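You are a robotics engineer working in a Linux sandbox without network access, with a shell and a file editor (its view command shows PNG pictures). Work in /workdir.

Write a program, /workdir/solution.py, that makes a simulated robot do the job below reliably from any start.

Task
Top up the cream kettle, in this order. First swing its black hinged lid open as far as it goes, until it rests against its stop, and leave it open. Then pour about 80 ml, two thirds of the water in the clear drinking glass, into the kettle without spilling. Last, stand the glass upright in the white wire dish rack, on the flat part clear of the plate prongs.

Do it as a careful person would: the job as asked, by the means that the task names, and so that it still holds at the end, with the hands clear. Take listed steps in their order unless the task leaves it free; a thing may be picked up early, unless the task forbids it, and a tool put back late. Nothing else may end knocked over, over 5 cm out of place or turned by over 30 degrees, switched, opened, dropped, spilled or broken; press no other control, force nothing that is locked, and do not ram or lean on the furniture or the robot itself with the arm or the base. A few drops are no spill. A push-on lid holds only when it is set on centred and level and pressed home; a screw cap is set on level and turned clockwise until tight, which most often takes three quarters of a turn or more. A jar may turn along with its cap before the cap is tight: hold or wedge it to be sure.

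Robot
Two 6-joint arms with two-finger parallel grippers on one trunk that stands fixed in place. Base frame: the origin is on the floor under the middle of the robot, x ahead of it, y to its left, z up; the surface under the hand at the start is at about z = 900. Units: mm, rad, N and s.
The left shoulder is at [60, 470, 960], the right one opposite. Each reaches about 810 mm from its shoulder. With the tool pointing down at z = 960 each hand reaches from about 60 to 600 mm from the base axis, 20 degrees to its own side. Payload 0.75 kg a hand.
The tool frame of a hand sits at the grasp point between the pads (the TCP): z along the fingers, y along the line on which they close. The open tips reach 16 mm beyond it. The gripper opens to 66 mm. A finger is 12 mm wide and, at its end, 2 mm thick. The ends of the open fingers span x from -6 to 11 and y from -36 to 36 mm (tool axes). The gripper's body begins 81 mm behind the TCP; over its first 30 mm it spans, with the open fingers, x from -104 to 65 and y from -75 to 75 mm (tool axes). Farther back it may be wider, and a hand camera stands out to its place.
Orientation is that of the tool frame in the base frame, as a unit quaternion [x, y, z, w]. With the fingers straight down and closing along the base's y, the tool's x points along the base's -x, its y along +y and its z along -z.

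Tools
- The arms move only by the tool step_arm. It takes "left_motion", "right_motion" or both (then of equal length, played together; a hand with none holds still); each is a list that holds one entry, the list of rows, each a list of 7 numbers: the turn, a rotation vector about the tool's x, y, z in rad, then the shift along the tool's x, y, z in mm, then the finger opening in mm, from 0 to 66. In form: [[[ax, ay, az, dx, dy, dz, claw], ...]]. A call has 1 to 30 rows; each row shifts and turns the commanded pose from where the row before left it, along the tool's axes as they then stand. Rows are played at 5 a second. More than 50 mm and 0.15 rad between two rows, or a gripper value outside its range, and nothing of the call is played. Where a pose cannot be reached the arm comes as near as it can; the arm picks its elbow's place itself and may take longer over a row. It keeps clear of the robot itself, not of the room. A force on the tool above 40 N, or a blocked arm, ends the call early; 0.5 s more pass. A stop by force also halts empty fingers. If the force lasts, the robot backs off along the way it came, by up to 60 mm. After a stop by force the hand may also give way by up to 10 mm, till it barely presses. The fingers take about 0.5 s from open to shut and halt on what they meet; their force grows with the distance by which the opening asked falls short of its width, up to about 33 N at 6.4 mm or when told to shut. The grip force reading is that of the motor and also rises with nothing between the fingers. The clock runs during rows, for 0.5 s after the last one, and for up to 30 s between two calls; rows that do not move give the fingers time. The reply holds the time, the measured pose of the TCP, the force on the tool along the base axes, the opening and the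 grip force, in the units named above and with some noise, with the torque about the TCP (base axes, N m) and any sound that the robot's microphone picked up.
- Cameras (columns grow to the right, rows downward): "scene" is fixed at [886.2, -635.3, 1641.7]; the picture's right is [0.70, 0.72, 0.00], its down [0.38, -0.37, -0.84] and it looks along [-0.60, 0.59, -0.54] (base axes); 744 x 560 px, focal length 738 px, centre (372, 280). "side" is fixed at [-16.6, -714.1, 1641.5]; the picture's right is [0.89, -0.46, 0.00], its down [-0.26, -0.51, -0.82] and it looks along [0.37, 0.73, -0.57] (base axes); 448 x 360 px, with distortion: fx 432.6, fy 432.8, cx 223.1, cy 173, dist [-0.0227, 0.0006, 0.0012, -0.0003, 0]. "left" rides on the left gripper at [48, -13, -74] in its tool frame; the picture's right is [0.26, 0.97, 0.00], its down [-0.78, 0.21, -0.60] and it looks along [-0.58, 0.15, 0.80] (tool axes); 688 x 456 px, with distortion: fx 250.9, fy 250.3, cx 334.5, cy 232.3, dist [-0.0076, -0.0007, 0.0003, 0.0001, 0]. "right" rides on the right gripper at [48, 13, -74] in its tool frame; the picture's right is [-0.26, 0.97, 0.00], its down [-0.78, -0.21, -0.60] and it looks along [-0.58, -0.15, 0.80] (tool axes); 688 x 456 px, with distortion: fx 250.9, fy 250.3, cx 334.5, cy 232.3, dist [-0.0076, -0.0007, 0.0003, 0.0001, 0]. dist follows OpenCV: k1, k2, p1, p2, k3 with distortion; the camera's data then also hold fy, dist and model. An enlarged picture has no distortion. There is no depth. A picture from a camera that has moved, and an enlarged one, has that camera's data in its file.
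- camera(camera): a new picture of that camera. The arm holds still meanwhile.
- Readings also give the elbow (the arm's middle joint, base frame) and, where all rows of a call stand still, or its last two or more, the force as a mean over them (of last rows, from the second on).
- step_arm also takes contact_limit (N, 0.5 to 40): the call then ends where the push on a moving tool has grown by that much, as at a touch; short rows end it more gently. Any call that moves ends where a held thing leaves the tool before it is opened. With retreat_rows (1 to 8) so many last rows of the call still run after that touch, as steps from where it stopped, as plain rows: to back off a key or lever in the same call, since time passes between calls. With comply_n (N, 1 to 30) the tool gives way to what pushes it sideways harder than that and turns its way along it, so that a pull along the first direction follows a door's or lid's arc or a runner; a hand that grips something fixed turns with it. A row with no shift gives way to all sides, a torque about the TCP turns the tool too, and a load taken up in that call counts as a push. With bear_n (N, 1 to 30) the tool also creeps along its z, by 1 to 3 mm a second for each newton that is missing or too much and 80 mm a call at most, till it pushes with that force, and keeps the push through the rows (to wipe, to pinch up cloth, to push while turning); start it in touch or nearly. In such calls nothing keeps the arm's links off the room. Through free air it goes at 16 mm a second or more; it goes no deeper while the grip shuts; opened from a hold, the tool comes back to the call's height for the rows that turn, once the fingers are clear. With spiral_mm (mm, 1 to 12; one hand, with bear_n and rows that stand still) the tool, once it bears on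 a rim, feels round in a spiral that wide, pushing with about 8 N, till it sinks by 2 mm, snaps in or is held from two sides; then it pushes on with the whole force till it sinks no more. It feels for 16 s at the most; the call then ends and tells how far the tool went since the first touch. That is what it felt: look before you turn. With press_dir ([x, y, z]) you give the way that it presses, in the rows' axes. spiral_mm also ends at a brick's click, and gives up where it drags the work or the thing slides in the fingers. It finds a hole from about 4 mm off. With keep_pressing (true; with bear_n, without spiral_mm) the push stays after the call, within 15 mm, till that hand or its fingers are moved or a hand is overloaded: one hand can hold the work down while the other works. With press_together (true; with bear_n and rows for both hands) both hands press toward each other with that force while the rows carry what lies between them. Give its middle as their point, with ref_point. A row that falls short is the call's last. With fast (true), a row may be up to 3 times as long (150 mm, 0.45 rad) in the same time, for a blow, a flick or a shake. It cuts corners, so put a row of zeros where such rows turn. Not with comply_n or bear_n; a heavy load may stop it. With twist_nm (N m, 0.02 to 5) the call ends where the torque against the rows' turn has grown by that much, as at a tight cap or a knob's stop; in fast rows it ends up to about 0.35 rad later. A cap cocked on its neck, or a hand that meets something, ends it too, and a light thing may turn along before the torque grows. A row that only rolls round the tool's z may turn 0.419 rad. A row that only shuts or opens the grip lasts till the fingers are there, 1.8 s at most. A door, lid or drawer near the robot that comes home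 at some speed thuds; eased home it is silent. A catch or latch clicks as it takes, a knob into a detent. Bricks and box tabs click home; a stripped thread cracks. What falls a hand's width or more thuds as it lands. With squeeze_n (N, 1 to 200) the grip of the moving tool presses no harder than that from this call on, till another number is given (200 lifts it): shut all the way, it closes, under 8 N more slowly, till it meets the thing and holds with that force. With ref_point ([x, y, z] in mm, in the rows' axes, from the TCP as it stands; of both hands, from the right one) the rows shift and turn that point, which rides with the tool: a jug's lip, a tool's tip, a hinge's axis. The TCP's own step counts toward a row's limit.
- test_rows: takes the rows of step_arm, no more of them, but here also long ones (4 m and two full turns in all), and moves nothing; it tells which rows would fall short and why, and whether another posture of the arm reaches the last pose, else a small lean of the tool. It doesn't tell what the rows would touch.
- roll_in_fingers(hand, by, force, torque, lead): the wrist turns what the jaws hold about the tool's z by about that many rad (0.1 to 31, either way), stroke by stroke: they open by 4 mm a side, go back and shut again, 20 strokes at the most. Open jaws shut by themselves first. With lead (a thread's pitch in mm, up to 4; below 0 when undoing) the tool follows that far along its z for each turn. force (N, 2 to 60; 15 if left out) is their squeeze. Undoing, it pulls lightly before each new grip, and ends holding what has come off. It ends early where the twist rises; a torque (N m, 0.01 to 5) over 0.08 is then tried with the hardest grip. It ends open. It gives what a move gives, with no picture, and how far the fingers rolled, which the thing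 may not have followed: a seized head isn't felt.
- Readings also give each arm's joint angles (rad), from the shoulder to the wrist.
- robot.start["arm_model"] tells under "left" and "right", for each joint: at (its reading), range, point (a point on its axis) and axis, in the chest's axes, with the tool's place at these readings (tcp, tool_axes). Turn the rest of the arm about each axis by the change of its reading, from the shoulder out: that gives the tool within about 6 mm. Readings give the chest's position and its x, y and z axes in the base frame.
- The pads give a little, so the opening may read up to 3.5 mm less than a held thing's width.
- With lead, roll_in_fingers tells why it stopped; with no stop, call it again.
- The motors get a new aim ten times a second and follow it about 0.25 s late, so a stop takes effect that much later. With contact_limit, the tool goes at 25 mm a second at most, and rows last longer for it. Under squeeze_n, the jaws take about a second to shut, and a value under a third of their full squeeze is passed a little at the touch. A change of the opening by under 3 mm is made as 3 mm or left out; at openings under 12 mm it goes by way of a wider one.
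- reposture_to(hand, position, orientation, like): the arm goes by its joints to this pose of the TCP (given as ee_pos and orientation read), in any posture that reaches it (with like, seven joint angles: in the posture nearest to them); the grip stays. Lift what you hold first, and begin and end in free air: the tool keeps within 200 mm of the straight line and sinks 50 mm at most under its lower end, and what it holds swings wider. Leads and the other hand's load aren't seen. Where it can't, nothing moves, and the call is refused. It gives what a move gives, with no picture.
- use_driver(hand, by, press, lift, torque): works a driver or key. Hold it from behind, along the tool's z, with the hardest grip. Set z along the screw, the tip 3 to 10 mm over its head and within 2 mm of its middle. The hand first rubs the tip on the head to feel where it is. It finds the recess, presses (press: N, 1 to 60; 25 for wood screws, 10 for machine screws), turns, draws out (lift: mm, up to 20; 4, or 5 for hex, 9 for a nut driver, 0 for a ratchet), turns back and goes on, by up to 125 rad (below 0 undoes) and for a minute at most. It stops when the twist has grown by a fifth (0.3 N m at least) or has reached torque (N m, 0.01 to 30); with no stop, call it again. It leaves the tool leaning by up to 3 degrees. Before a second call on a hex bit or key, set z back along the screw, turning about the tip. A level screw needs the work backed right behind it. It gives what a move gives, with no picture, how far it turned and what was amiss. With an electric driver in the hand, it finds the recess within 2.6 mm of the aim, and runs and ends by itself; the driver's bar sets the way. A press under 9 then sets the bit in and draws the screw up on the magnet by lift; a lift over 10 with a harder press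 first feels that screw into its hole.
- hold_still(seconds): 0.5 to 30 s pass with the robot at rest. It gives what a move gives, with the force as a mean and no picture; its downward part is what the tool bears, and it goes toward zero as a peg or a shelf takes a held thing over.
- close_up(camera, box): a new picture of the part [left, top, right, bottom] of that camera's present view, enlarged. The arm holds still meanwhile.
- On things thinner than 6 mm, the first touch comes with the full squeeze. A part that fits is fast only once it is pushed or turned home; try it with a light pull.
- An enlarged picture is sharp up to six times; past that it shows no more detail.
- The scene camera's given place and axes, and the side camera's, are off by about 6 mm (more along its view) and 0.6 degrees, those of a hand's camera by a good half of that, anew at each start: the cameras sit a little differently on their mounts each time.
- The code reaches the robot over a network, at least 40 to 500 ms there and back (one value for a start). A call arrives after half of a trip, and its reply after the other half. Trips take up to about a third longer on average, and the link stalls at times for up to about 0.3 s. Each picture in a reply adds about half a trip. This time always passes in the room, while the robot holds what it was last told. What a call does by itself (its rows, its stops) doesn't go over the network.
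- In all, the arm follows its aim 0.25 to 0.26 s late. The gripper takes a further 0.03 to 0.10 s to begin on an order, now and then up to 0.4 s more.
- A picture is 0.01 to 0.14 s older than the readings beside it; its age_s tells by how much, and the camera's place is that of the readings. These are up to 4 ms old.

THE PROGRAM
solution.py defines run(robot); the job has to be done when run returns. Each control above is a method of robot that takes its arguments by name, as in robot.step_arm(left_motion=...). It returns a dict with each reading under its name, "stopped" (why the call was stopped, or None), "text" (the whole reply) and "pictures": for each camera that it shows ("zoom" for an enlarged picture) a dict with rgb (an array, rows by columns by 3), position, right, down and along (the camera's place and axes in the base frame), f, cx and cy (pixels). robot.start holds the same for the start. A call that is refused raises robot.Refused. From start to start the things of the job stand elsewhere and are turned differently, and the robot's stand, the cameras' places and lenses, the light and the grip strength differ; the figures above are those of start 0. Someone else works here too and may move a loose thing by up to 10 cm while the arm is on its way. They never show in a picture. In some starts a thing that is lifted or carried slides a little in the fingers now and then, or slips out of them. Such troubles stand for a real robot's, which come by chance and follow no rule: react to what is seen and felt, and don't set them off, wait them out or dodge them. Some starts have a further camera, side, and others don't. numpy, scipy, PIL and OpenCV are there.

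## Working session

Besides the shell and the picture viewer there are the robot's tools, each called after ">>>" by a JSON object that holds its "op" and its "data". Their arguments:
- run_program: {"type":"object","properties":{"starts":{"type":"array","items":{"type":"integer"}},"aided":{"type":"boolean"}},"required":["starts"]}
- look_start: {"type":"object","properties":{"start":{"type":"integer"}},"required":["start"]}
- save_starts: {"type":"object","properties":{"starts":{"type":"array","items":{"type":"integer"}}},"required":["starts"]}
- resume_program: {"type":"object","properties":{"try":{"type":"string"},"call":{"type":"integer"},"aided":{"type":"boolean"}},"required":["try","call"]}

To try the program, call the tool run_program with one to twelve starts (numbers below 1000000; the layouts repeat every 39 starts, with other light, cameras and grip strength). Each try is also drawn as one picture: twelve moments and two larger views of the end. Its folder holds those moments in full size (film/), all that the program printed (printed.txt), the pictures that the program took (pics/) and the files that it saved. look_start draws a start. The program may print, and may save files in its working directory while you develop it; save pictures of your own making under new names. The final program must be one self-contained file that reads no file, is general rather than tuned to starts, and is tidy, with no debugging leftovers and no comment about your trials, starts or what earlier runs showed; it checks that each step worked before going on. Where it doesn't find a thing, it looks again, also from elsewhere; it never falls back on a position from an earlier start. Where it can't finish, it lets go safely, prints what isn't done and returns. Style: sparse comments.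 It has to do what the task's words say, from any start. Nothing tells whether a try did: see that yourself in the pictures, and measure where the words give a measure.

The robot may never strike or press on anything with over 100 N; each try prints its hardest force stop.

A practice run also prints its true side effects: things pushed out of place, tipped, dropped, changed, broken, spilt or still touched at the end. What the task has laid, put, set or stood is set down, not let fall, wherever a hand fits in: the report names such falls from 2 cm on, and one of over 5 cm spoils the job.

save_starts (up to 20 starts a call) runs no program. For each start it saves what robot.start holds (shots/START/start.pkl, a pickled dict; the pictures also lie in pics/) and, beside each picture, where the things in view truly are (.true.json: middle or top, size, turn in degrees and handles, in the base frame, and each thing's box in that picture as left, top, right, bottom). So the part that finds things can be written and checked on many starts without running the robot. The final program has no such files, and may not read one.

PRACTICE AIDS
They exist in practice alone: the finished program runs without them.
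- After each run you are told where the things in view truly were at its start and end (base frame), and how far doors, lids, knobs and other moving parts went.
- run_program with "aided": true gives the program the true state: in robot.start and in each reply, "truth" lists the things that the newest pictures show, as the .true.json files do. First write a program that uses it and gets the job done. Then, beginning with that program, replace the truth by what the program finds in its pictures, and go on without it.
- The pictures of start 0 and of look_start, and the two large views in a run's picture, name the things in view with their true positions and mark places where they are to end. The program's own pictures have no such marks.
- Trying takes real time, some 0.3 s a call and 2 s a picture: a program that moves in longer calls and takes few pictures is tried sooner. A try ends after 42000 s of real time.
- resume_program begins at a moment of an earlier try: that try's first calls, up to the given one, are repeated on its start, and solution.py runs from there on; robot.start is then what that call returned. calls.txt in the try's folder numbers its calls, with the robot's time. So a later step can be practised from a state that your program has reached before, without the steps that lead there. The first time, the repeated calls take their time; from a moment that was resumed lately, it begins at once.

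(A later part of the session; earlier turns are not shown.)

```bash
cd /workdir; cat src/1_core.py src/2_shapes.py src/3_vision.py
```

```text
"""Top up the kettle: open its lid, pour two thirds of the glass into it, stand the glass in the rack.

Wire models of the kettle, the glass, the rack and the fingers are fitted to the pictures. One filter
keeps their places together with the errors of the arms and cameras. Units are mm, rad and ml.
"""
import itertools
from contextlib import suppress
from copy import deepcopy

import cv2
import numpy as np
from scipy.ndimage import binary_erosion, distance_transform_edt, label, maximum_filter
from scipy.spatial.transform import Rotation

rad = np.radians
COUNTER = 900.0
EX, EY, EZ = np.eye(3)


class Trouble(Exception):
    """A step could not be finished."""


class Stopped(Trouble):
    """The robot ended a move early."""


# ---------------------------------------------------------------- geometry

def norm(v):
    return np.linalg.norm(v, axis=-1)


def unit(v):
    v = np.asarray(v, float)
    return v / np.maximum(norm(v), 1e-9)[..., None]


def wrap(angle):
    return (angle + np.pi) % (2 * np.pi) - np.pi


def vec(*parts):
    return np.stack(np.broadcast_arrays(*parts), -1).astype(float)


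def grid(*axes):
    return np.stack(np.meshgrid(*axes, indexing="ij"), -1).reshape(-1, len(axes))


def spin(axis, angle):
    """Poses turned about the x, y or z axis."""
    angle = np.asarray(angle, float)
    i, j = (axis + 1) % 3, (axis + 2) % 3
    T = np.zeros(angle.shape + (4, 4))
    T[..., axis, axis] = T[..., 3, 3] = 1
    T[..., i, i] = T[..., j, j] = np.cos(angle)
    T[..., j, i] = np.sin(angle)
    T[..., i, j] = -np.sin(angle)
    return T


def shift(t):
    t = np.asarray(t, float)
    T = np.zeros(t.shape[:-1] + (4, 4)) + np.eye(4)
    T[..., :3, 3] = t
    return T


def twist(v):
    """Poses from a rotation vector and a shift."""
    v = np.asarray(v, float)
    T = shift(v[..., 3:])
    T[..., :3, :3] = Rotation.from_rotvec(v[..., :3].reshape(-1, 3)).as_matrix().reshape(T.shape[:-2] + (3, 3))
    return T


def untwist(T):
    turn = Rotation.from_matrix(T[..., :3, :3].reshape(-1, 3, 3)).as_rotvec()
    return np.concatenate([turn.reshape(T.shape[:-2] + (3,)), T[..., :3, 3]], -1)


inv = np.linalg.inv


def place(T, points):
    return points @ np.swapaxes(T[..., :3, :3], -1, -2) + T[..., None, :3, 3]


def aim(point, heading, pitch, roll=0.0):
    """Tool pose with the fingers on a compass heading, pitched down from level."""
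    return shift(point) @ spin(2, heading) @ spin(1, np.pi / 2 + np.asarray(pitch)) @ spin(2, roll)


def bearing(v):
    return np.arctan2(v[..., 1], v[..., 0])


def compass(angle):
    return vec(np.cos(angle), np.sin(angle), 0)


# ---------------------------------------------------------------- arm kinematics

SHOULDER = {"left": np.array([60.0, 470, 960]), "right": np.array([60.0, -470, 960])}
OTHER = {"left": "right", "right": "left"}
JOINT_LOW = np.array([-2.0, -1.6, 0.45, -2.8, 0.22, -2.8])
JOINT_HIGH = np.array([2.0, 1.13, 2.8, 2.8, 2.08, 2.8])
UPPER_ARM, FOREARM, HAND, ELBOW_KINK = 306.0, 300.0, 200.0, 0.196


def links(side, q):
    """Elbow, wrist centre and tool pose for joint angles."""
    q = np.moveaxis(q, -1, 0)
    base = shift(SHOULDER[side]) @ spin(2, q[0])
    elbow = base @ spin(1, q[1] + ELBOW_KINK) @ shift(UPPER_ARM * EZ)
    wrist = elbow @ spin(1, q[2] - ELBOW_KINK) @ shift(FOREARM * EZ)
    tool = wrist @ spin(2, q[3]) @ spin(1, q[4]) @ spin(2, q[5]) @ shift(HAND * EZ)
    return elbow[..., :3, 3], wrist[..., :3, 3], tool


def forward(side, q):
    return links(side, q)[2]


def inverse(side, T):
    """Joint angles with the elbow up and the wrist bent forward; out of reach, the elbow is straight."""
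    w = T[..., :3, 3] - HAND * T[..., :3, 2] - SHOULDER[side]
    yaw = bearing(w)
    bend = np.arccos(np.clip((norm(w) ** 2 - UPPER_ARM ** 2 - FOREARM ** 2) / (2 * UPPER_ARM * FOREARM), -1, 1))
    lean = np.arctan2(norm(w[..., :2]), w[..., 2]) - np.arctan2(FOREARM * np.sin(bend), UPPER_ARM + FOREARM * np.cos(bend))
    M = spin(1, -lean - bend) @ spin(2, -yaw) @ T
    return vec(yaw, lean - ELBOW_KINK, bend + ELBOW_KINK, np.arctan2(M[..., 1, 2], M[..., 0, 2]),
               np.arccos(np.clip(M[..., 2, 2], -1, 1)), np.arctan2(M[..., 2, 1], -M[..., 2, 0]))


def joint_room(q):
    return np.minimum(q - JOINT_LOW, JOINT_HIGH - q).min(-1)


# ---------------------------------------------------------------- shapes
# Kettle frame: on the counter under its axis, x toward the handle. Rack frame: flat part at x < 0.

KETTLE_Z = np.array([0, 25, 110, 185, 196.0])
KETTLE_R = np.array([79, 78.5, 69.2, 60.4, 60])
KETTLE_TOP, KETTLE_MOUTH = 196.0, 54.0
HANDLE = np.array([[64, 0, 176], [99, 0, 179], [116, 0, 169], [122, 0, 156], [125, 0, 110], [127.5, 0, 66],
                   [116, 0, 45], [84, 0, 37.0]])
SWITCH = np.array([[70, -85, 22.0]])
SPOUT = np.array([[-45, 35, 197], [-57, 20, 197], [-75, 5, 197], [-75, -5, 197], [-57, -20, 197], [-45, -35, 197.0]])
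SPOUT_RIM = np.array([-57, 21, 197.0])
HINGE = np.array([61.5, 0, 199])
KNOB = np.array([-13, 0, 222.0])
LID_R, LID_CUT, LID_OPEN = 58.7, -43.5, rad(82)

GLASS_Z = np.array([0, 5, 12, 22, 30, 40, 50, 60, 70, 85, 100, 112.0])
GLASS_R = np.array([24.5, 26, 25, 22.8, 23.5, 26, 28, 29.2, 29.6, 29.6, 29.3, 28.8])
GLASS_H, RIM_R, WALL, GLASS_FLOOR = 112.0, 28.1, 1.8, 12.0

RACK_RAILS = [(157, 207, 126, 6), (155, 205, 77, 4), (151.6, 201.5, 26, 5)]
RACK_WIRES = [-175, -145, -95, -65, -35, -5, 25, 55, 85, 115, 145, 175]
RACK_SPINES = [-87.6, -2.7, 100]
RACK_FLOOR, PRONG_TOP = 27.5, 96.0

BRIGHT_LINE, DARK_LINE, STEP, ANY_STEP = range(4)


def marks(points, along, kind, width=0.0, bright=0.0):
    """Rows of point, tangent, direction of the brighter side, kind and line width."""
    n = len(points)
    return np.column_stack([points, np.broadcast_to(unit(along), (n, 3)), np.broadcast_to(bright, (n, 3)),
                            np.full(n, kind), np.full(n, width)])


def moved(T, m):
    R = T[:3, :3].T
    return np.column_stack([place(T, m[:, :3]), m[:, 3:6] @ R, m[:, 6:9] @ R, m[:, 9:]])


def line(a, b, n, *style):
    return marks(np.linspace(a, b, n), np.subtract(b, a), *style)


def ring(r, z, angles, kind, width=0.0, outward=0.0, upward=0.0):
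    c, s = np.cos(angles), np.sin(angles)
    return marks(vec(r * c, r * s, z), vec(-s, c, 0), kind, width, vec(outward * c, outward * s, upward))


def flanks(eye, r, z, kind, width=0.0):
    """The two outlines of a turned body as seen from the eye."""
    slope = np.gradient(r, z)
    cosine = (r + slope * (eye[2] - z)) / max(norm(eye[:2]), 1)
    sides = []
    for sign in (1, -1):
        a = bearing(eye) + sign * np.arccos(np.clip(cosine, -1, 1))
        c, s = np.cos(a), np.sin(a)
        sides.append(marks(vec(r * c, r * s, z), vec(slope * c, slope * s, 1), kind, width)[abs(cosine) < 0.9])
    return np.vstack(sides)


def polyline(corners, n):
    t = np.linspace(0, len(corners) - 1, n)
    return vec(*[np.interp(t, range(len(corners)), c) for c in corners.T])


def lid_pose(angle):
    return shift(HINGE) @ spin(1, angle) @ shift(-HINGE)


def kettle_body_marks(eye):
    around = rad(np.arange(0, 360, 6))
    near = around[np.cos(around - bearing(eye)) > 0.15]
    z = np.arange(25, 186, 7.0)
    return np.vstack([ring(78.9, 15.2, near, STEP, upward=1), ring(78.9, 2.6, near, STEP, upward=-1),
                      flanks(eye, np.interp(z, KETTLE_Z, KETTLE_R), z, ANY_STEP),
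                      ring(59.4, 191, near[abs(near - np.pi) > 0.8], STEP, upward=-1)])


def handle_marks(eye):
    centre = polyline(HANDLE, 26)[1:-1]
    along = np.gradient(centre, axis=0)
    out = unit(np.cross(along, eye - centre))
    clear = abs((unit(along) * unit(eye - centre)).sum(1)) < 0.85
    return np.vstack([marks(centre + 11.5 * s * out, along, STEP, 0, s * out)[clear] for s in (1, -1)])


def spout_marks():
    edge = polyline(SPOUT, 14)
    along = np.gradient(edge, axis=0)
    return marks(edge, along, STEP, 0, np.cross(along, EZ))


def lid_marks(eye, raised):
    around = rad(np.r_[20:140:5, 225:345:5])
    if not raised:
        return ring(LID_R, 198.7, around[np.cos(around - bearing(eye)) < 0.15], STEP, outward=1)
    return np.vstack([ring(LID_R, 199, around, STEP, outward=1),
                      line([LID_CUT, -34, 200], [LID_CUT, 34, 200], 14, STEP, 0, -EX)])


def glass_marks(eye):
    z = np.arange(36, 108, 3.0)
    around = rad(np.arange(0, 360, 5))
    near = around[np.cos(around - bearing(eye)) > 0.3]
    return np.vstack([ring(RIM_R, GLASS_H - 0.8, around, DARK_LINE, 1.6),
                      flanks(eye, np.interp(z, GLASS_Z, GLASS_R) - 0.6, z, DARK_LINE, 1.2),
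                      ring(GLASS_R[0], 0.5, near, ANY_STEP)])


def foot_marks(eye):
    z = np.arange(3, 35, 1.5)
    return flanks(eye, np.interp(z, GLASS_Z, GLASS_R) + 0.3, z, ANY_STEP)


def rack_marks():
    parts = []
    for (a, b, z, d), s in itertools.product(RACK_RAILS, (1, -1)):
        parts += [line([s * a, -180, z], [s * a, 180, z], 20, BRIGHT_LINE, d),
                  line([-130, s * b, z], [130, s * b, z], 14, BRIGHT_LINE, d)]
    for y in RACK_WIRES:
        parts.append(line([-135, y, 26], [135, y, 26], 8, BRIGHT_LINE, 3))
        parts += [line([s * 152, y, 45], [s * 155, y, 112], 3, BRIGHT_LINE, 3) for s in (1, -1)]
        if -100 < y < 120:
            parts.append(line([25, y, 93.6], [75, y, 93.6], 3, BRIGHT_LINE, 3))
    return np.vstack(parts + [line([x, -190, 22], [x, 190, 22], 14, BRIGHT_LINE, 3.5) for x in RACK_SPINES])


RACK_MARKS = rack_marks()

# One finger in the tool frame, y counted from its pad: the ends of its inner edge, its outer edge and its tip.
FINGER_EDGES = np.array([[-1.78, -0.17, 14.4], [-15.77, 3.69, -25], [8.46, 2.65, 13.1], [15.58, 15.9, -20],
                         [-0.75, -0.21, 15.17], [6.05, -0.08, 15.51]])
FINGER_HULL = np.array([[-2, 0, 16], [11, 0, 16], [11, 2.5, 16], [-28, 5, -50], [-28, 28, -50], [31, 5, -47],
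                        [34, 5, -60], [34, 29, -60], [31, 29, -45], [-25, 5, -76], [-25, 29, -76], [30, 5, -76]])


def both_fingers(points, opening):
    return [(points + [0, opening / 2, 0]) * [1, s, 1] for s in (1, -1)]


def finger_marks(opening):
    parts = []
    for s, (a, b, c, d, e, f) in zip((1, -1), both_fingers(FINGER_EDGES, opening)):
        parts += [line(a, b, 20, STEP, 0, -s * EY), line(c, d, 20, STEP, 0, EX + s * EY), line(e, f, 6, STEP, 0, EZ)]
    return np.vstack(parts)


def hand_balls(side, opening):
    """The hand as balls (x, y, z, radius) in the tool frame; the first six are the finger ends."""
    tips = [[4, 1, 10, 6], [3, 2, 0, 8], [3, 4, -11, 10]]
    roots = [[x * k, y, z, r] for y, z, r, k in ((9, -24, 11, 9), (14, -40, 13, 14), (16, -56, 14, 17), (16, -70, 14, 14))
             for x in (-1, 1.1)]
    balls = [[x, s * (y + opening / 2), z, r] for part in (tips, roots) for x, y, z, r in part for s in (1, -1)]
    balls += [[x, y, -90, 18] for x in (-10, 10) for y in (-64, -42, -20, 0, 20, 42, 64)]
    lens = -13 if side == "left" else 13
    balls += [[55, lens, -84, 14], [33, lens, -87, 10], [-12, 0, -112, 32], [-50, 0, -122, 18]]
    balls += [[x, y, z, 22] for x, z in ((-96, -113), (-78, -122)) for y in (-9, 9)]
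    return np.array(balls + [[0, 0, z, 36] for z in (-145, -175, -205)], float)


GLASS_BALLS = np.array([[(r - 5) * np.cos(a), (r - 5) * np.sin(a), z, 6]
                        for z, r in ((5, 26), (25, 24), (45, 27), (60, 29.5), (75, 29.6), (90, 29.6), (107, 29))
                        for a in rad(np.arange(0, 360, 45))])


def arm_balls(side, q, opening, load=None):
    """Centres and radii of the balls that cover an arm, and the glass that it holds at the pose `load`."""
    elbow, wrist, tool = links(side, q)
    balls = hand_balls(side, opening)
    if load is not None:
        balls = np.vstack([balls, np.column_stack([place(load, GLASS_BALLS[:, :3]), GLASS_BALLS[:, 3]])])
    t = np.linspace(0, 1, 8)[:, None]
    centres = [place(tool, balls[:, :3]), wrist[..., None, :] + t * (elbow - wrist)[..., None, :],
               elbow[..., None, :] + t[1:6] * (SHOULDER[side] - elbow)[..., None, :]]
    return np.concatenate(centres, -2), np.r_[balls[:, 3], np.full(13, 38.0)]


def outside(*gaps):
    """Signed distance to a box-like solid from the gaps along its axes."""
    gaps = np.stack(np.broadcast_arrays(*gaps), -1)
    return norm(np.maximum(gaps, 0)) + np.minimum(gaps.max(-1), 0)


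def kettle_distance(p):
    x, y, z = np.moveaxis(p, -1, 0)
    body = outside(np.hypot(x, y) - np.interp(z, KETTLE_Z, KETTLE_R), z - KETTLE_TOP - 1)
    spout = outside(np.hypot(x + 62, y) - 20, abs(z - 180) - 17)
    grip = outside(abs(x - 90) - 38, abs(y) - 1, abs(z - 108) - 71) - 11
    return np.minimum(np.minimum(body, spout), np.minimum(grip, norm(p - SWITCH[0]) - 30))


def lid_distance(p, angle, knob=True):
    p = p - HINGE
    c, s = np.cos(angle), np.sin(angle)
    p = vec(c * p[..., 0] - s * p[..., 2], p[..., 1], s * p[..., 0] + c * p[..., 2]) + HINGE
    r = norm(p[..., :2])
    disc = outside(r - LID_R, LID_CUT - p[..., 0], p[..., 2] - np.interp(r, [0, 30, 59], [208, 206, 201]), 194 - p[..., 2])
    return np.minimum(disc, norm(p - KNOB) - 13) if knob else disc


def glass_distance(p):
    return outside(norm(p[..., :2]) - GLASS_R.max(), p[..., 2] - GLASS_H)


def rack_distance(p):
    x, y, z = np.moveaxis(p, -1, 0)
    fence = outside(abs(outside(abs(x) - 136, abs(y) - 186) - 19) - 5, z - 129)
    prongs = outside(abs(x - 49) - 54, abs(y - 10) - 107, z - PRONG_TOP)
    return np.minimum(np.minimum(fence, prongs), outside(abs(x) - 168, abs(y) - 223, z - RACK_FLOOR))


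# ---------------------------------------------------------------- water

def bore(z):
    return np.interp(z, GLASS_Z, GLASS_R) - WALL


def volume_below(point, tilt):
    """How much of the tilted glass's inside lies lower than a point of it."""
    size = 1.5
    across = np.arange(-30, 30, size) + size / 2
    cells = grid(across, across, np.arange(GLASS_FLOOR + size / 2, GLASS_H, size))
    depth = (cells[norm(cells[:, :2]) < bore(cells[:, 2])] - point) @ [np.sin(tilt), 0, -np.cos(tilt)]
    return np.clip(depth / size + 0.5, 0, 1).sum() * size ** 3 / 1000


TILTS = rad(np.arange(100, 10, -2.0))
CAPACITY = [volume_below([bore(GLASS_H), 0, GLASS_H], tilt) for tilt in TILTS]
WEIR = 0.036  # the flow over the lip in ml a second, per square of the ml above it
ROW_TIME = 0.2


def pouring_tilts(volume, keep):
    """The tilt at which water starts to run, and the tilts, row by row, that leave `keep` in the glass.

    A trickle would cling to the glass and drip off beside the kettle, so the pour is brisk and ends sharply.
    """
    onset = np.interp(volume, CAPACITY, TILTS)
    ready = onset - rad(12)

    def rows(last):
        out = np.linspace(ready + rad(2), last, 1 + int((last - ready) / rad(4)))
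        return np.r_[ready, out, [last] * 3, np.arange(last - rad(8), ready, -rad(8)), ready, ready]

    def kept(last):
        left = volume
        for capacity in np.interp(-rows(last), -TILTS, CAPACITY):
< truncated lines 388-432 >
...n np.log(cv2.GaussianBlur(self.rgb.astype(np.float32), (0, 0), max(0.7, blur)) + 8)

    def pixels(self, p):
        return self.centre + self.f * p[..., :2] / np.maximum(p[..., 2:], 1)

    def shows(self, p, border=4):
        u = self.pixels(p)
        return (p[..., 2] > 25) & (u > border).all(-1) & (u < self.size - border).all(-1)

    def normals(self, p, along, bright):
        """Pixel positions of marks and their normals, which point to the brighter side."""
        u = self.pixels(p)
        t = unit(self.pixels(p + along) - u)
        n = np.stack([-t[..., 1], t[..., 0]], -1)
        return u, n * np.where(((self.pixels(p + bright) - u) * n).sum(-1) < 0, -1, 1)[..., None]

    def support(self, poses, m, blur):
        """How well marks lie on lines and edges, for many poses in the camera's frame."""
        if blur not in self.slopes:
            gy, gx = np.gradient(cv2.GaussianBlur(self.log, (0, 0), blur) * blur)
            (hxy, hxx), hyy = np.gradient(gx * blur), np.gradient(gy * blur)[0]
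            self.slopes[blur] = np.dstack([gx, gy]), np.dstack([hxx, hxy, hyy])
        scores, kind = [], m[:, 9]
        for T in np.array_split(poses, 1 + len(poses) * len(m) // 200000):
            R = np.swapaxes(T[:, :3, :3], 1, 2)
            p = place(T, m[:, :3])
            u, n = self.normals(p, m[:, 3:6] @ R, m[:, 6:9] @ R)
            step = (sample(self.slopes[blur][0], u) * n).sum(-1)
            bend = (sample(self.slopes[blur][1], u) * vec(n[..., 0] ** 2, 2 * n[..., 0] * n[..., 1], n[..., 1] ** 2)).sum(-1)
            response = np.choose(kind.astype(int), [-bend / 0.04, bend / 0.02, step / 0.12, abs(step) / 0.08])
            scores.append((np.tanh(response) * self.shows(p)).mean(1))
        return np.concatenate(scores)

    def match(self, m, reach):
        """For marks in the camera's frame: the best fitting pixel within reach, the normal, and a weight."""
        u, n = self.normals(m[:, :3], m[:, 3:6], m[:, 6:9])
        t = np.stack([n[:, 1], -n[:, 0]], -1)[:, None]
        half = m[:, 10:] * self.f / np.maximum(m[:, 2:3], 1) / 2
        s = np.arange(-reach, reach + 0.1, 0.5)

        def profile(offset):
            at = u[:, None] + (s + offset)[..., None] * n[:, None]
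            return sample(self.log, np.stack([at - 1.5 * t, at, at + 1.5 * t])).mean(0)

        middle = (profile(0.4 * half) + profile(-0.4 * half)) / 2
        a, b = profile(half + 1.3), profile(-half - 1.3)
        high, low = np.maximum(a, b), np.minimum(a, b)
        response = np.choose(m[:, 9:10].astype(int), [middle - 0.7 * high - 0.3 * low, 0.7 * low + 0.3 * high - middle,
                                                      a - b, high - low])
        best = (np.minimum(response, 0.2 + 0.2 * response) * np.exp(-0.5 * (s / reach) ** 2)).argmax(1)
        best, rows = np.clip(best, 1, len(s) - 2), np.arange(len(m))
        before, peak, after = (response[rows, best + k] for k in (-1, 0, 1))
        offset = s[best] + 0.5 * np.clip(0.5 * (before - after) / np.minimum(before - 2 * peak + after, -1e-6), -1, 1)
        return u + offset[:, None] * n, n, np.clip((peak - 0.025) / 0.08, 0, 1)


# ---------------------------------------------------------------- what is known of the room and the robot

SPREADS = {"left": np.r_[rad([0.9, 0.5, 0.5, 3, 1.6, 2.3]), 5, 5, 4], "left lens": np.r_[rad([0.35] * 3), 4, 4, 4],
           "scene": np.r_[rad([0.5] * 3), 6, 6, 10], "jitter": np.r_[rad([0.08] * 3), 0.4, 0.4, 0.4],
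           "kettle": np.array([15, 15, rad(10)]), "lid": np.array([1e-4]), "glass": np.array([15.0, 15]),
           "rack": np.array([15, 15, rad(2)]), "held": np.r_[rad([0.7, 2, 0.01]), 1.5, 0.5, 2]}
SPREADS.update({"right": SPREADS["left"], "right lens": SPREADS["left lens"], "side": SPREADS["scene"]})
SLOT = {name: slice(end - len(SPREADS[name]), end)
        for name, end in zip(SPREADS, np.cumsum([len(s) for s in SPREADS.values()]))}
ROUGHNESS = {"body": 0.7, "kettle": 0.7, "lid": 1.0, "glass": 0.4, "held": 0.4, "rack": 0.3, "fingers": 0.2}


class World:
    """Mean and covariance of the arms' and cameras' errors and of the things' places."""

    def __init__(self):
        spread = np.concatenate(list(SPREADS.values()))
        self.x, self.P = np.zeros(len(spread)), np.diag(spread ** 2)
        self.known = set()
        self.hand, self.grip = None, None  # who holds the glass, and its pose in that tool's frame
        self.floor = COUNTER  # what the glass stands on

    def __getitem__(self, name):
        return self.x[SLOT[name]]

    def copy(self):
        return deepcopy(self)

    def reset(self, name, value=0.0, spread=None):
        k = SLOT[name]
        self.x[k], self.P[k], self.P[:, k] = value, 0, 0
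        self.P[k, k] = np.diag(np.square(SPREADS[name] if spread is None else spread))
        self.known.add(name)

    def loosen(self, name, spread):
        self.P[SLOT[name], SLOT[name]] += np.diag(np.square(spread))

    def tool(self, side, q, x=None):
        """True tool pose at these joint readings."""
        e = (self.x if x is None else x)[..., SLOT[side]]
        return shift(e[..., 6:]) @ forward(side, q + e[..., :6])

    def joints(self, side, T):
        """The joint readings at which the tool truly has the pose T."""
        return inverse(side, shift(-self[side][6:]) @ T) - self[side][:6]

    def balls(self, side, q, opening, load=None):
        centres, radii = arm_balls(side, q + self[side][:6], opening, load)
        return centres + self[side][6:], radii

    def load(self, x=None):
        """Pose of the held glass in the tool frame; it shifts about the point where it is gripped."""
        if self.grip is None:
            return None
        centre = shift(inv(self.grip)[2, 3] * EZ)
        return self.grip @ centre @ twist((self.x if x is None else x)[..., SLOT["held"]]) @ inv(centre)

    def pose(self, name, view=None, x=None):
        x = self.x if x is None else x
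        if name == "fingers":
            return self.tool(view.camera, view.joints[view.camera], x)
        if name == "held":
            return self.tool(self.hand, view.joints[self.hand], x) @ self.load(x)
        if name == "lid":
            return self.pose("kettle", view, x) @ lid_pose(x[..., SLOT["lid"]][..., 0])
        v = x[..., SLOT[name if name in SLOT else "kettle"]]
        return shift(vec(v[..., 0], v[..., 1], self.floor if name == "glass" else COUNTER)) @ spin(2, v[..., 2] if v.shape[-1] > 2 else 0)

    def eye(self, view, x=None):
        """True pose of the camera."""
        x = self.x if x is None else x
        side = view.camera
        if side not in SHOULDER:
            return view.told @ twist(x[..., SLOT[side]])
        q = view.joints[side]
        return self.tool(side, q, x) @ inv(forward(side, q)) @ view.told @ twist(x[..., SLOT[side + " lens"]])

    def relative(self, view, names, x):
        """Poses of things in the camera's frame."""
        eye = inv(self.eye(view, x))
        shaken = twist(x[..., SLOT["jitter"]]) @ eye
        on_hand = {"fingers"} | ({"held"} if view.camera == self.hand else set())
        return np.stack([(eye if name in on_hand else shaken) @ self.pose(name, view, x) for name in names], -3)

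    def hidden(self, view, points, name):
        """Which points are behind the kettle, an arm or the camera's own fingers."""
        camera = self.eye(view)
        eye = camera[:3, 3]
        rays, length = unit(eye - points), norm(eye - points)
        hidden = np.zeros(len(points), bool)
        if "kettle" in self.known:
            steps = np.arange(6, 600, 7.0)
            p = place(inv(self.pose("kettle")), points[:, None] + steps[:, None] * rays[:, None])
            inside = (norm(p[..., :2]) < np.interp(p[..., 2], KETTLE_Z, KETTLE_R) - 2) & (p[..., 2] < KETTLE_TOP)
            if name != "lid":
                inside |= lid_distance(p, self["lid"][0]) < (3 if name in ("glass", "held", "rack") else 0)
            hidden |= (inside & (steps < length[:, None])).any(1)
        for side in SHOULDER:
            if side == view.camera:
                hidden |= self.behind_fingers(view, camera, points)
                continue
            centres, radii = self.balls(side, view.joints[side], view.openings[side])
            offset = centres - points[:, None]
            depth = (offset * rays[:, None]).sum(-1)
            hidden |= ((depth > 0) & (depth < length[:, None]) & (norm(offset) ** 2 - depth ** 2 < radii ** 2)).any(1)
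        return hidden

    def behind_fingers(self, view, camera, points):
        mask = np.zeros(view.log.shape, np.uint8)
        T = inv(camera) @ self.pose("fingers", view)
        for hull in both_fingers(FINGER_HULL, view.openings[view.camera]):
            p = place(T, np.linspace(hull[:, None], hull[None], 8).reshape(-1, 3))
            cv2.fillConvexPoly(mask, cv2.convexHull(view.pixels(p[p[:, 2] > 4]).astype(np.int32)), 1)
        return sample(cv2.dilate(mask, np.ones((9, 9), np.uint8)), view.pixels(place(inv(camera), points))) > 0

    def visible_marks(self, view, name):
        """The marks of a thing that this picture should show, in the thing's own frame."""
        T, camera = self.pose(name, view), self.eye(view)
        eye = (inv(T) @ camera)[:3, 3]
        if name == "fingers":
            return finger_marks(view.openings[view.camera])
        if name == "rack":
            m = RACK_MARKS
        elif name == "body":
            m = kettle_body_marks(eye)
        elif name == "kettle":
            m = np.vstack([kettle_body_marks(eye), handle_marks(eye)])
        elif name == "ends":
            m = np.vstack([handle_marks(eye), spout_marks()])
        elif name == "lid":
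            m = lid_marks(eye, self["lid"][0] > 0.15)
        elif name == "held":
            m = np.vstack([glass_marks(eye), foot_marks(eye)])
        else:
            m = glass_marks(eye)
        m = m[view.shows(place(inv(camera) @ T, m[:, :3]))]
        return m[~self.hidden(view, place(T, m[:, :3]), name)] if len(m) else m

    def fitted(self, view, names, tries=6):
        """A copy that has taken in the picture, with the share of each thing's marks that lie on their edges."""
        result = self.copy()
        result.reset("jitter")
        fit = Fit(result, view, names)
        if not fit.names:
            return result, {}
        guesses = fit.guesses(tries) if tries else [(np.zeros(len(self.x)), 7)]
        best = max((fit.refine(z, reach) for z, reach in guesses), key=lambda r: r[0])
        _, z, shares, information = fit.refine(best[1], 3)
        result.x = fit.x + fit.L @ z
        result.P = fit.L @ inv(information) @ fit.L.T
        return result, shares


class Fit:
    """Fits things to one picture; z counts in standard deviations from what was known before."""

    def __init__(self, world, view, names):
        self.world, self.view, self.wanted = world, view, names
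        self.x = world.x.copy()
        values, axes = np.linalg.eigh(world.P / np.outer(*[np.sqrt(np.diag(world.P))] * 2))
        self.L = np.sqrt(np.diag(world.P))[:, None] * axes * np.sqrt(np.maximum(values, 1e-12))
        self.linearise(np.zeros(len(self.x)))

    def linearise(self, z):
        self.world.x = x = self.x + self.L @ z
        seen = {name: self.world.visible_marks(self.view, name) for name in self.wanted}
        self.names = [name for name in self.wanted if len(seen[name]) >= 12]
        self.marks = [seen[name] for name in self.names]
        if self.names:
            T = self.world.relative(self.view, self.names, np.vstack([x, x + 1e-3 * self.L.T]))
            turn = untwist(T[1:] @ inv(T[0]))[..., :3]
            self.J = np.concatenate([turn, T[1:, :, :3, 3] - T[0, :, :3, 3]], -1).transpose(1, 2, 0) / 1e-3

    def seen(self, z):
        """All marks in the camera's frame, and how their pixels move with z."""
        poses = self.world.relative(self.view, self.names, self.x + self.L @ z)
        parts, slopes = [moved(T, m) for T, m in zip(poses, self.marks)], []
        for T, m, J in zip(poses, parts, self.J):
            p = m[:, :3]
            dp = np.cross(J[:3].T, (p - T[:3, 3])[:, None]) + J[3:].T
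            depth = np.maximum(p[:, 2], 25)[:, None, None]
            slopes.append(self.view.f / depth * (dp[..., :2] - dp[..., 2:] * p[:, None, :2] / depth))
        return np.vstack(parts), np.vstack(slopes)

    def guesses(self, count):
        """Starting points from a coarse search along the least certain directions."""
        zero = np.zeros(len(self.x))
        _, G = self.seen(zero)
        _, size, axes = np.linalg.svd(G.transpose(0, 2, 1).reshape(-1, len(zero)) / np.sqrt(len(G)), full_matrices=False)
        size = size[:4][size[:4] > 1.5]
        if not len(size):
            return [(zero, 5)]
        step = 3.0
        while np.prod(2 * np.ceil(2.8 * size / step) + 1) > 12000:
            step *= 1.15
        ranges = [np.arange(-np.ceil(2.8 * s / step), np.ceil(2.8 * s / step) + 1) * step / s for s in size]
        z = grid(*ranges) @ axes[:len(size)]
        poses = self.world.relative(self.view, self.names, self.x + z @ self.L.T)
        thin = 1 + len(G) // 220
        score = sum(self.view.support(poses[:, k], m[::thin], round(0.5 * step, 1)) * len(m) / len(G)
                    for k, m in enumerate(self.marks)) - 0.002 * norm(z) ** 2
        return [(z[i], 1.5 * step) for i in peaks(score.reshape([len(r) for r in ranges]), count)] + [(zero, 8)]

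    def refine(self, z, reach):
        names = self.names
        self.linearise(z)
        if not self.names:
            self.linearise(0 * z)
            return -np.inf, 0 * z, dict.fromkeys(names, 0.0), np.eye(len(z))
        owner = np.repeat(np.arange(len(self.names)), [len(m) for m in self.marks])
        rough = np.array([ROUGHNESS[name] for name in self.names])[owner]
        for reach in np.geomspace(reach, 3, 6 if reach > 3 else 3):
            m, G = self.seen(z)
            sigma = np.hypot(0.5, rough * self.view.f / np.maximum(m[:, 2], 25))
            found, n, weight = self.view.match(m, np.ceil(max(reach, 2 * np.median(sigma))))
            weight = weight * self.view.shows(m[:, :3])
            A = (G * n[:, None]).sum(-1)
            gap = ((found - self.view.pixels(m[:, :3])) * n).sum(1) + A @ z
            for scale in (reach / 2, reach / 3, reach / 4):
                w = weight / (1 + ((gap - A @ z) / np.maximum(scale, sigma)) ** 2) ** 2 / (2 * sigma) ** 2
                information = np.eye(len(z)) + (A.T * w) @ A
                z = np.linalg.solve(information, (A.T * w) @ gap)
        good = weight * np.exp(-0.5 * ((gap - A @ z) / (1.2 * sigma)) ** 2)
        shares = {name: good[owner == k].mean() for k, name in enumerate(self.names)}
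        return (good - 0.2).sum() - 0.5 * z @ z, z, shares, information


def peaks(score, count, size=3):
    """Flat indices of the highest local maxima."""
    top = np.flatnonzero(score == maximum_filter(score, size))
    return top[np.argsort(-score.flat[top])[:count]]
```

```bash
cd /workdir; cat src/4_find.py
```

```text
# ---------------------------------------------------------------- finding things

ENOUGH = {"body": 0.4, "kettle": 0.36, "lid": 0.45, "glass": 0.33, "held": 0.25, "rack": 0.35, "fingers": 0.45}
CELL = 5.0
CELLS = vec(np.arange(170, 640, CELL)[:, None], np.arange(-200, 520, CELL), COUNTER)
RACK_ECHOES = np.vstack([grid([0], np.arange(-90, 91, 15), [0]), grid([-55, 55], [-25, 0, 25], [0])])


def water_tint(view, p):
    """How much the picture at these points of the camera's frame is a clear, faintly bluish patch of a glass's size."""
    colours, around = view.colours(3 * view.f / np.median(p[:, 2])), compass(rad(np.arange(0, 360, 30)))
    inside, beyond = (sample(colours, view.pixels(p[:, None] + r * around)) for r in (12, 46))
    change = inside.mean(1, keepdims=True) - beyond
    red, green, blue = np.moveaxis(change, -1, 0)
    clear = (abs(change).max(-1) < 0.4) & (abs(green - blue) < 0.12)
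    return (np.tanh((np.minimum(green, blue) - red) / 0.05) * clear).mean(1)


def likely_spots(world, view, name, turn, count):
    """The places on the counter where the picture looks most like the thing."""
    camera = world.eye(view)
    eye, by_hand = camera[:3, 3], view.camera in SHOULDER
    step = {"body": 7, "rack": 5, "glass": 3}[name]
    xs, ys = np.arange(200, 900 if name == "rack" else 640, step), np.arange(-600, 700, step)
    spots = vec(*grid(xs, ys).T, COUNTER)
    p = place(inv(camera), spots + 100 * EZ)
    seen = view.shows(p, -60 if name == "rack" else 8) & (norm(p) < (800 if by_hand else 1800))
    for other, distance in (("rack", rack_distance), ("kettle", kettle_distance)):
        if other in world.known:
            seen &= distance(place(inv(world.pose(other)), spots)) > 5
    if not seen.any():
        return []
    typical = np.array([350 if by_hand else 900, 0, eye[2] - COUNTER])
    if name == "rack":
        m = RACK_MARKS[::3]
    else:
        m = kettle_body_marks(typical)[::2] if name == "body" else glass_marks(typical)[:100:3]
        turn = bearing(eye - spots[seen])
    score = np.full(len(spots), -1.0)
    blur = round(max(1, 0.45 * step * view.f / np.median(p[seen, 2])), 1)
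    score[seen] = view.support(inv(camera) @ shift(spots[seen]) @ spin(2, turn), m, blur)
    if name == "glass":
        score[seen] += 0.45 * water_tint(view, place(inv(camera), spots[seen] + 55 * EZ))
    return [spots[i] for i in peaks(score.reshape(len(xs), len(ys)), count, 21 if name == "glass" else 3) if seen[i]]


def located(world, views, name, turn=0.0):
    """A copy of the world with the thing where the pictures together show it best, or None."""
    slot = "kettle" if name == "body" else name

    def tried(view, spots):
        for spot in spots:
            trial = world.copy()
            trial.reset(slot, [*spot[:2], turn][:len(SPREADS[slot])], [40, 40, 0.05][:len(SPREADS[slot])])
            trial, shares = trial.fitted(view, [name], 0)
            yield shares.get(name, 0), spot, view, trial

    trials = []
    for view in views:
        found = sorted(tried(view, likely_spots(world, view, name, turn, 8 if name == "rack" else 4)), key=lambda t: -t[0])
        reached = 0.2
        while name == "rack" and found and found[0][0] > reached + 0.04:  # its wires repeat, so a fit may be some wires off
            reached = found[0][0]
            found = sorted([*found, *tried(view, place(shift(found[0][1]) @ spin(2, turn), RACK_ECHOES))], key=lambda t: -t[0])
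        trials += found[:2]
    best, best_score = None, 0.12
    for share, _, source, trial in trials:
        score = share - ENOUGH[name]
        for view in views if score > 0 else []:
            if view is not source:
                both, shares = trial.fitted(view, [name])
                extra = shares.get(name, ENOUGH[name]) - ENOUGH[name]
                score, trial = score + extra, both if extra > 0 else trial
        if score > best_score:
            best, best_score = trial, score
    return best


def best_angle(world, views, slot, angles, names):
    """The value of the kettle's or the lid's angle that suits the pictures best."""
    trial, scores = world.copy(), np.zeros(len(angles))
    for (k, angle), view, name in itertools.product(enumerate(angles), views, names):
        trial[slot][-1] = angle
        m, T = trial.visible_marks(view, name), trial.relative(view, [name], trial.x)
        if len(m):
            blur = np.clip(np.round(4 * view.f / norm(T[0, :3, 3] + 150 * T[0, :3, 2])) / 2, 1.5, 5)
            scores[k] += view.support(T, m, blur)[0] * (len(m) if slot == "kettle" else min(len(m), 20))
    return angles[scores.argmax()]


def held_in(world, views, score):
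    """A score for the pictures of the held glass, and the world that has taken in those that suit it."""
    for view in views:
        fitted, shares = world.fitted(view, ["held"])
        share = shares.get("held", 0)
        world, score = fitted if share > ENOUGH["held"] else world, score + share
    return score, world


def water_level(world, view):
    """Height of the water in the standing glass, and how clearly its bluish surface shows there."""
    T = world.relative(view, ["glass"], world.x)[0]
    blue = view.colours(0.4 * view.f / T[2, 3]) @ np.float32([-1, 0.5, 0.5])
    levels, around = np.arange(GLASS_FLOOR + 3, GLASS_H - 8, 0.25)[:, None], rad(np.arange(0, 360, 4))
    inside, beyond = (sample(blue, view.pixels(place(T, vec(r * np.cos(around), r * np.sin(around), levels))))
                      for r in (bore(levels) - 1.8, bore(levels) + 1.8))
    score = np.tanh((inside - beyond) / 0.06).mean(1)
    return levels[score.argmax(), 0], score.max()


def bare_votes(world, view):
    """For each cell of the counter: 1 where the picture shows it smooth and bare, -1 where not, 0 where it is hidden."""
    camera, cells = world.eye(view), CELLS.reshape(-1, 3)
    p = place(inv(camera), cells)
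    flat = sample(cv2.GaussianBlur(view.log, (0, 0), 1.5), view.pixels(p)).reshape(CELLS.shape[:2])
    rays = np.linspace(cells, cells + 250 * unit(camera[:3, 3] - cells), 20)
    seen = view.shows(p) & (glass_distance(place(inv(world.pose("glass")), rays)).min(0) > 0)
    if seen.any():
        seen[seen] = ~world.hidden(view, cells[seen], "counter")
    return np.where(np.hypot(*np.gradient(flat)) < 0.07, 1, -1) * binary_erosion(seen.reshape(flat.shape))


def bare_spots(world, votes):
    """The glass's own place, and the places on the same stretch of counter that have room for it."""
    centre = world.pose("glass")[:3, 3]
    distance = norm(CELLS - centre)
    room = CELL * distance_transform_edt(np.pad((votes > 0) | (distance < 45), 1))[1:-1, 1:-1] > 46
    regions = label(room)[0]
    inland = norm(CELLS - (0.8 * centre + 0.2 * world.pose("rack")[:3, 3]))
    good = room & (regions == regions.flat[(inland + 1e4 * ~room).argmin()]) & (distance < 300)
    return [centre, *CELLS[::4, ::4][good[::4, ::4]]]
```

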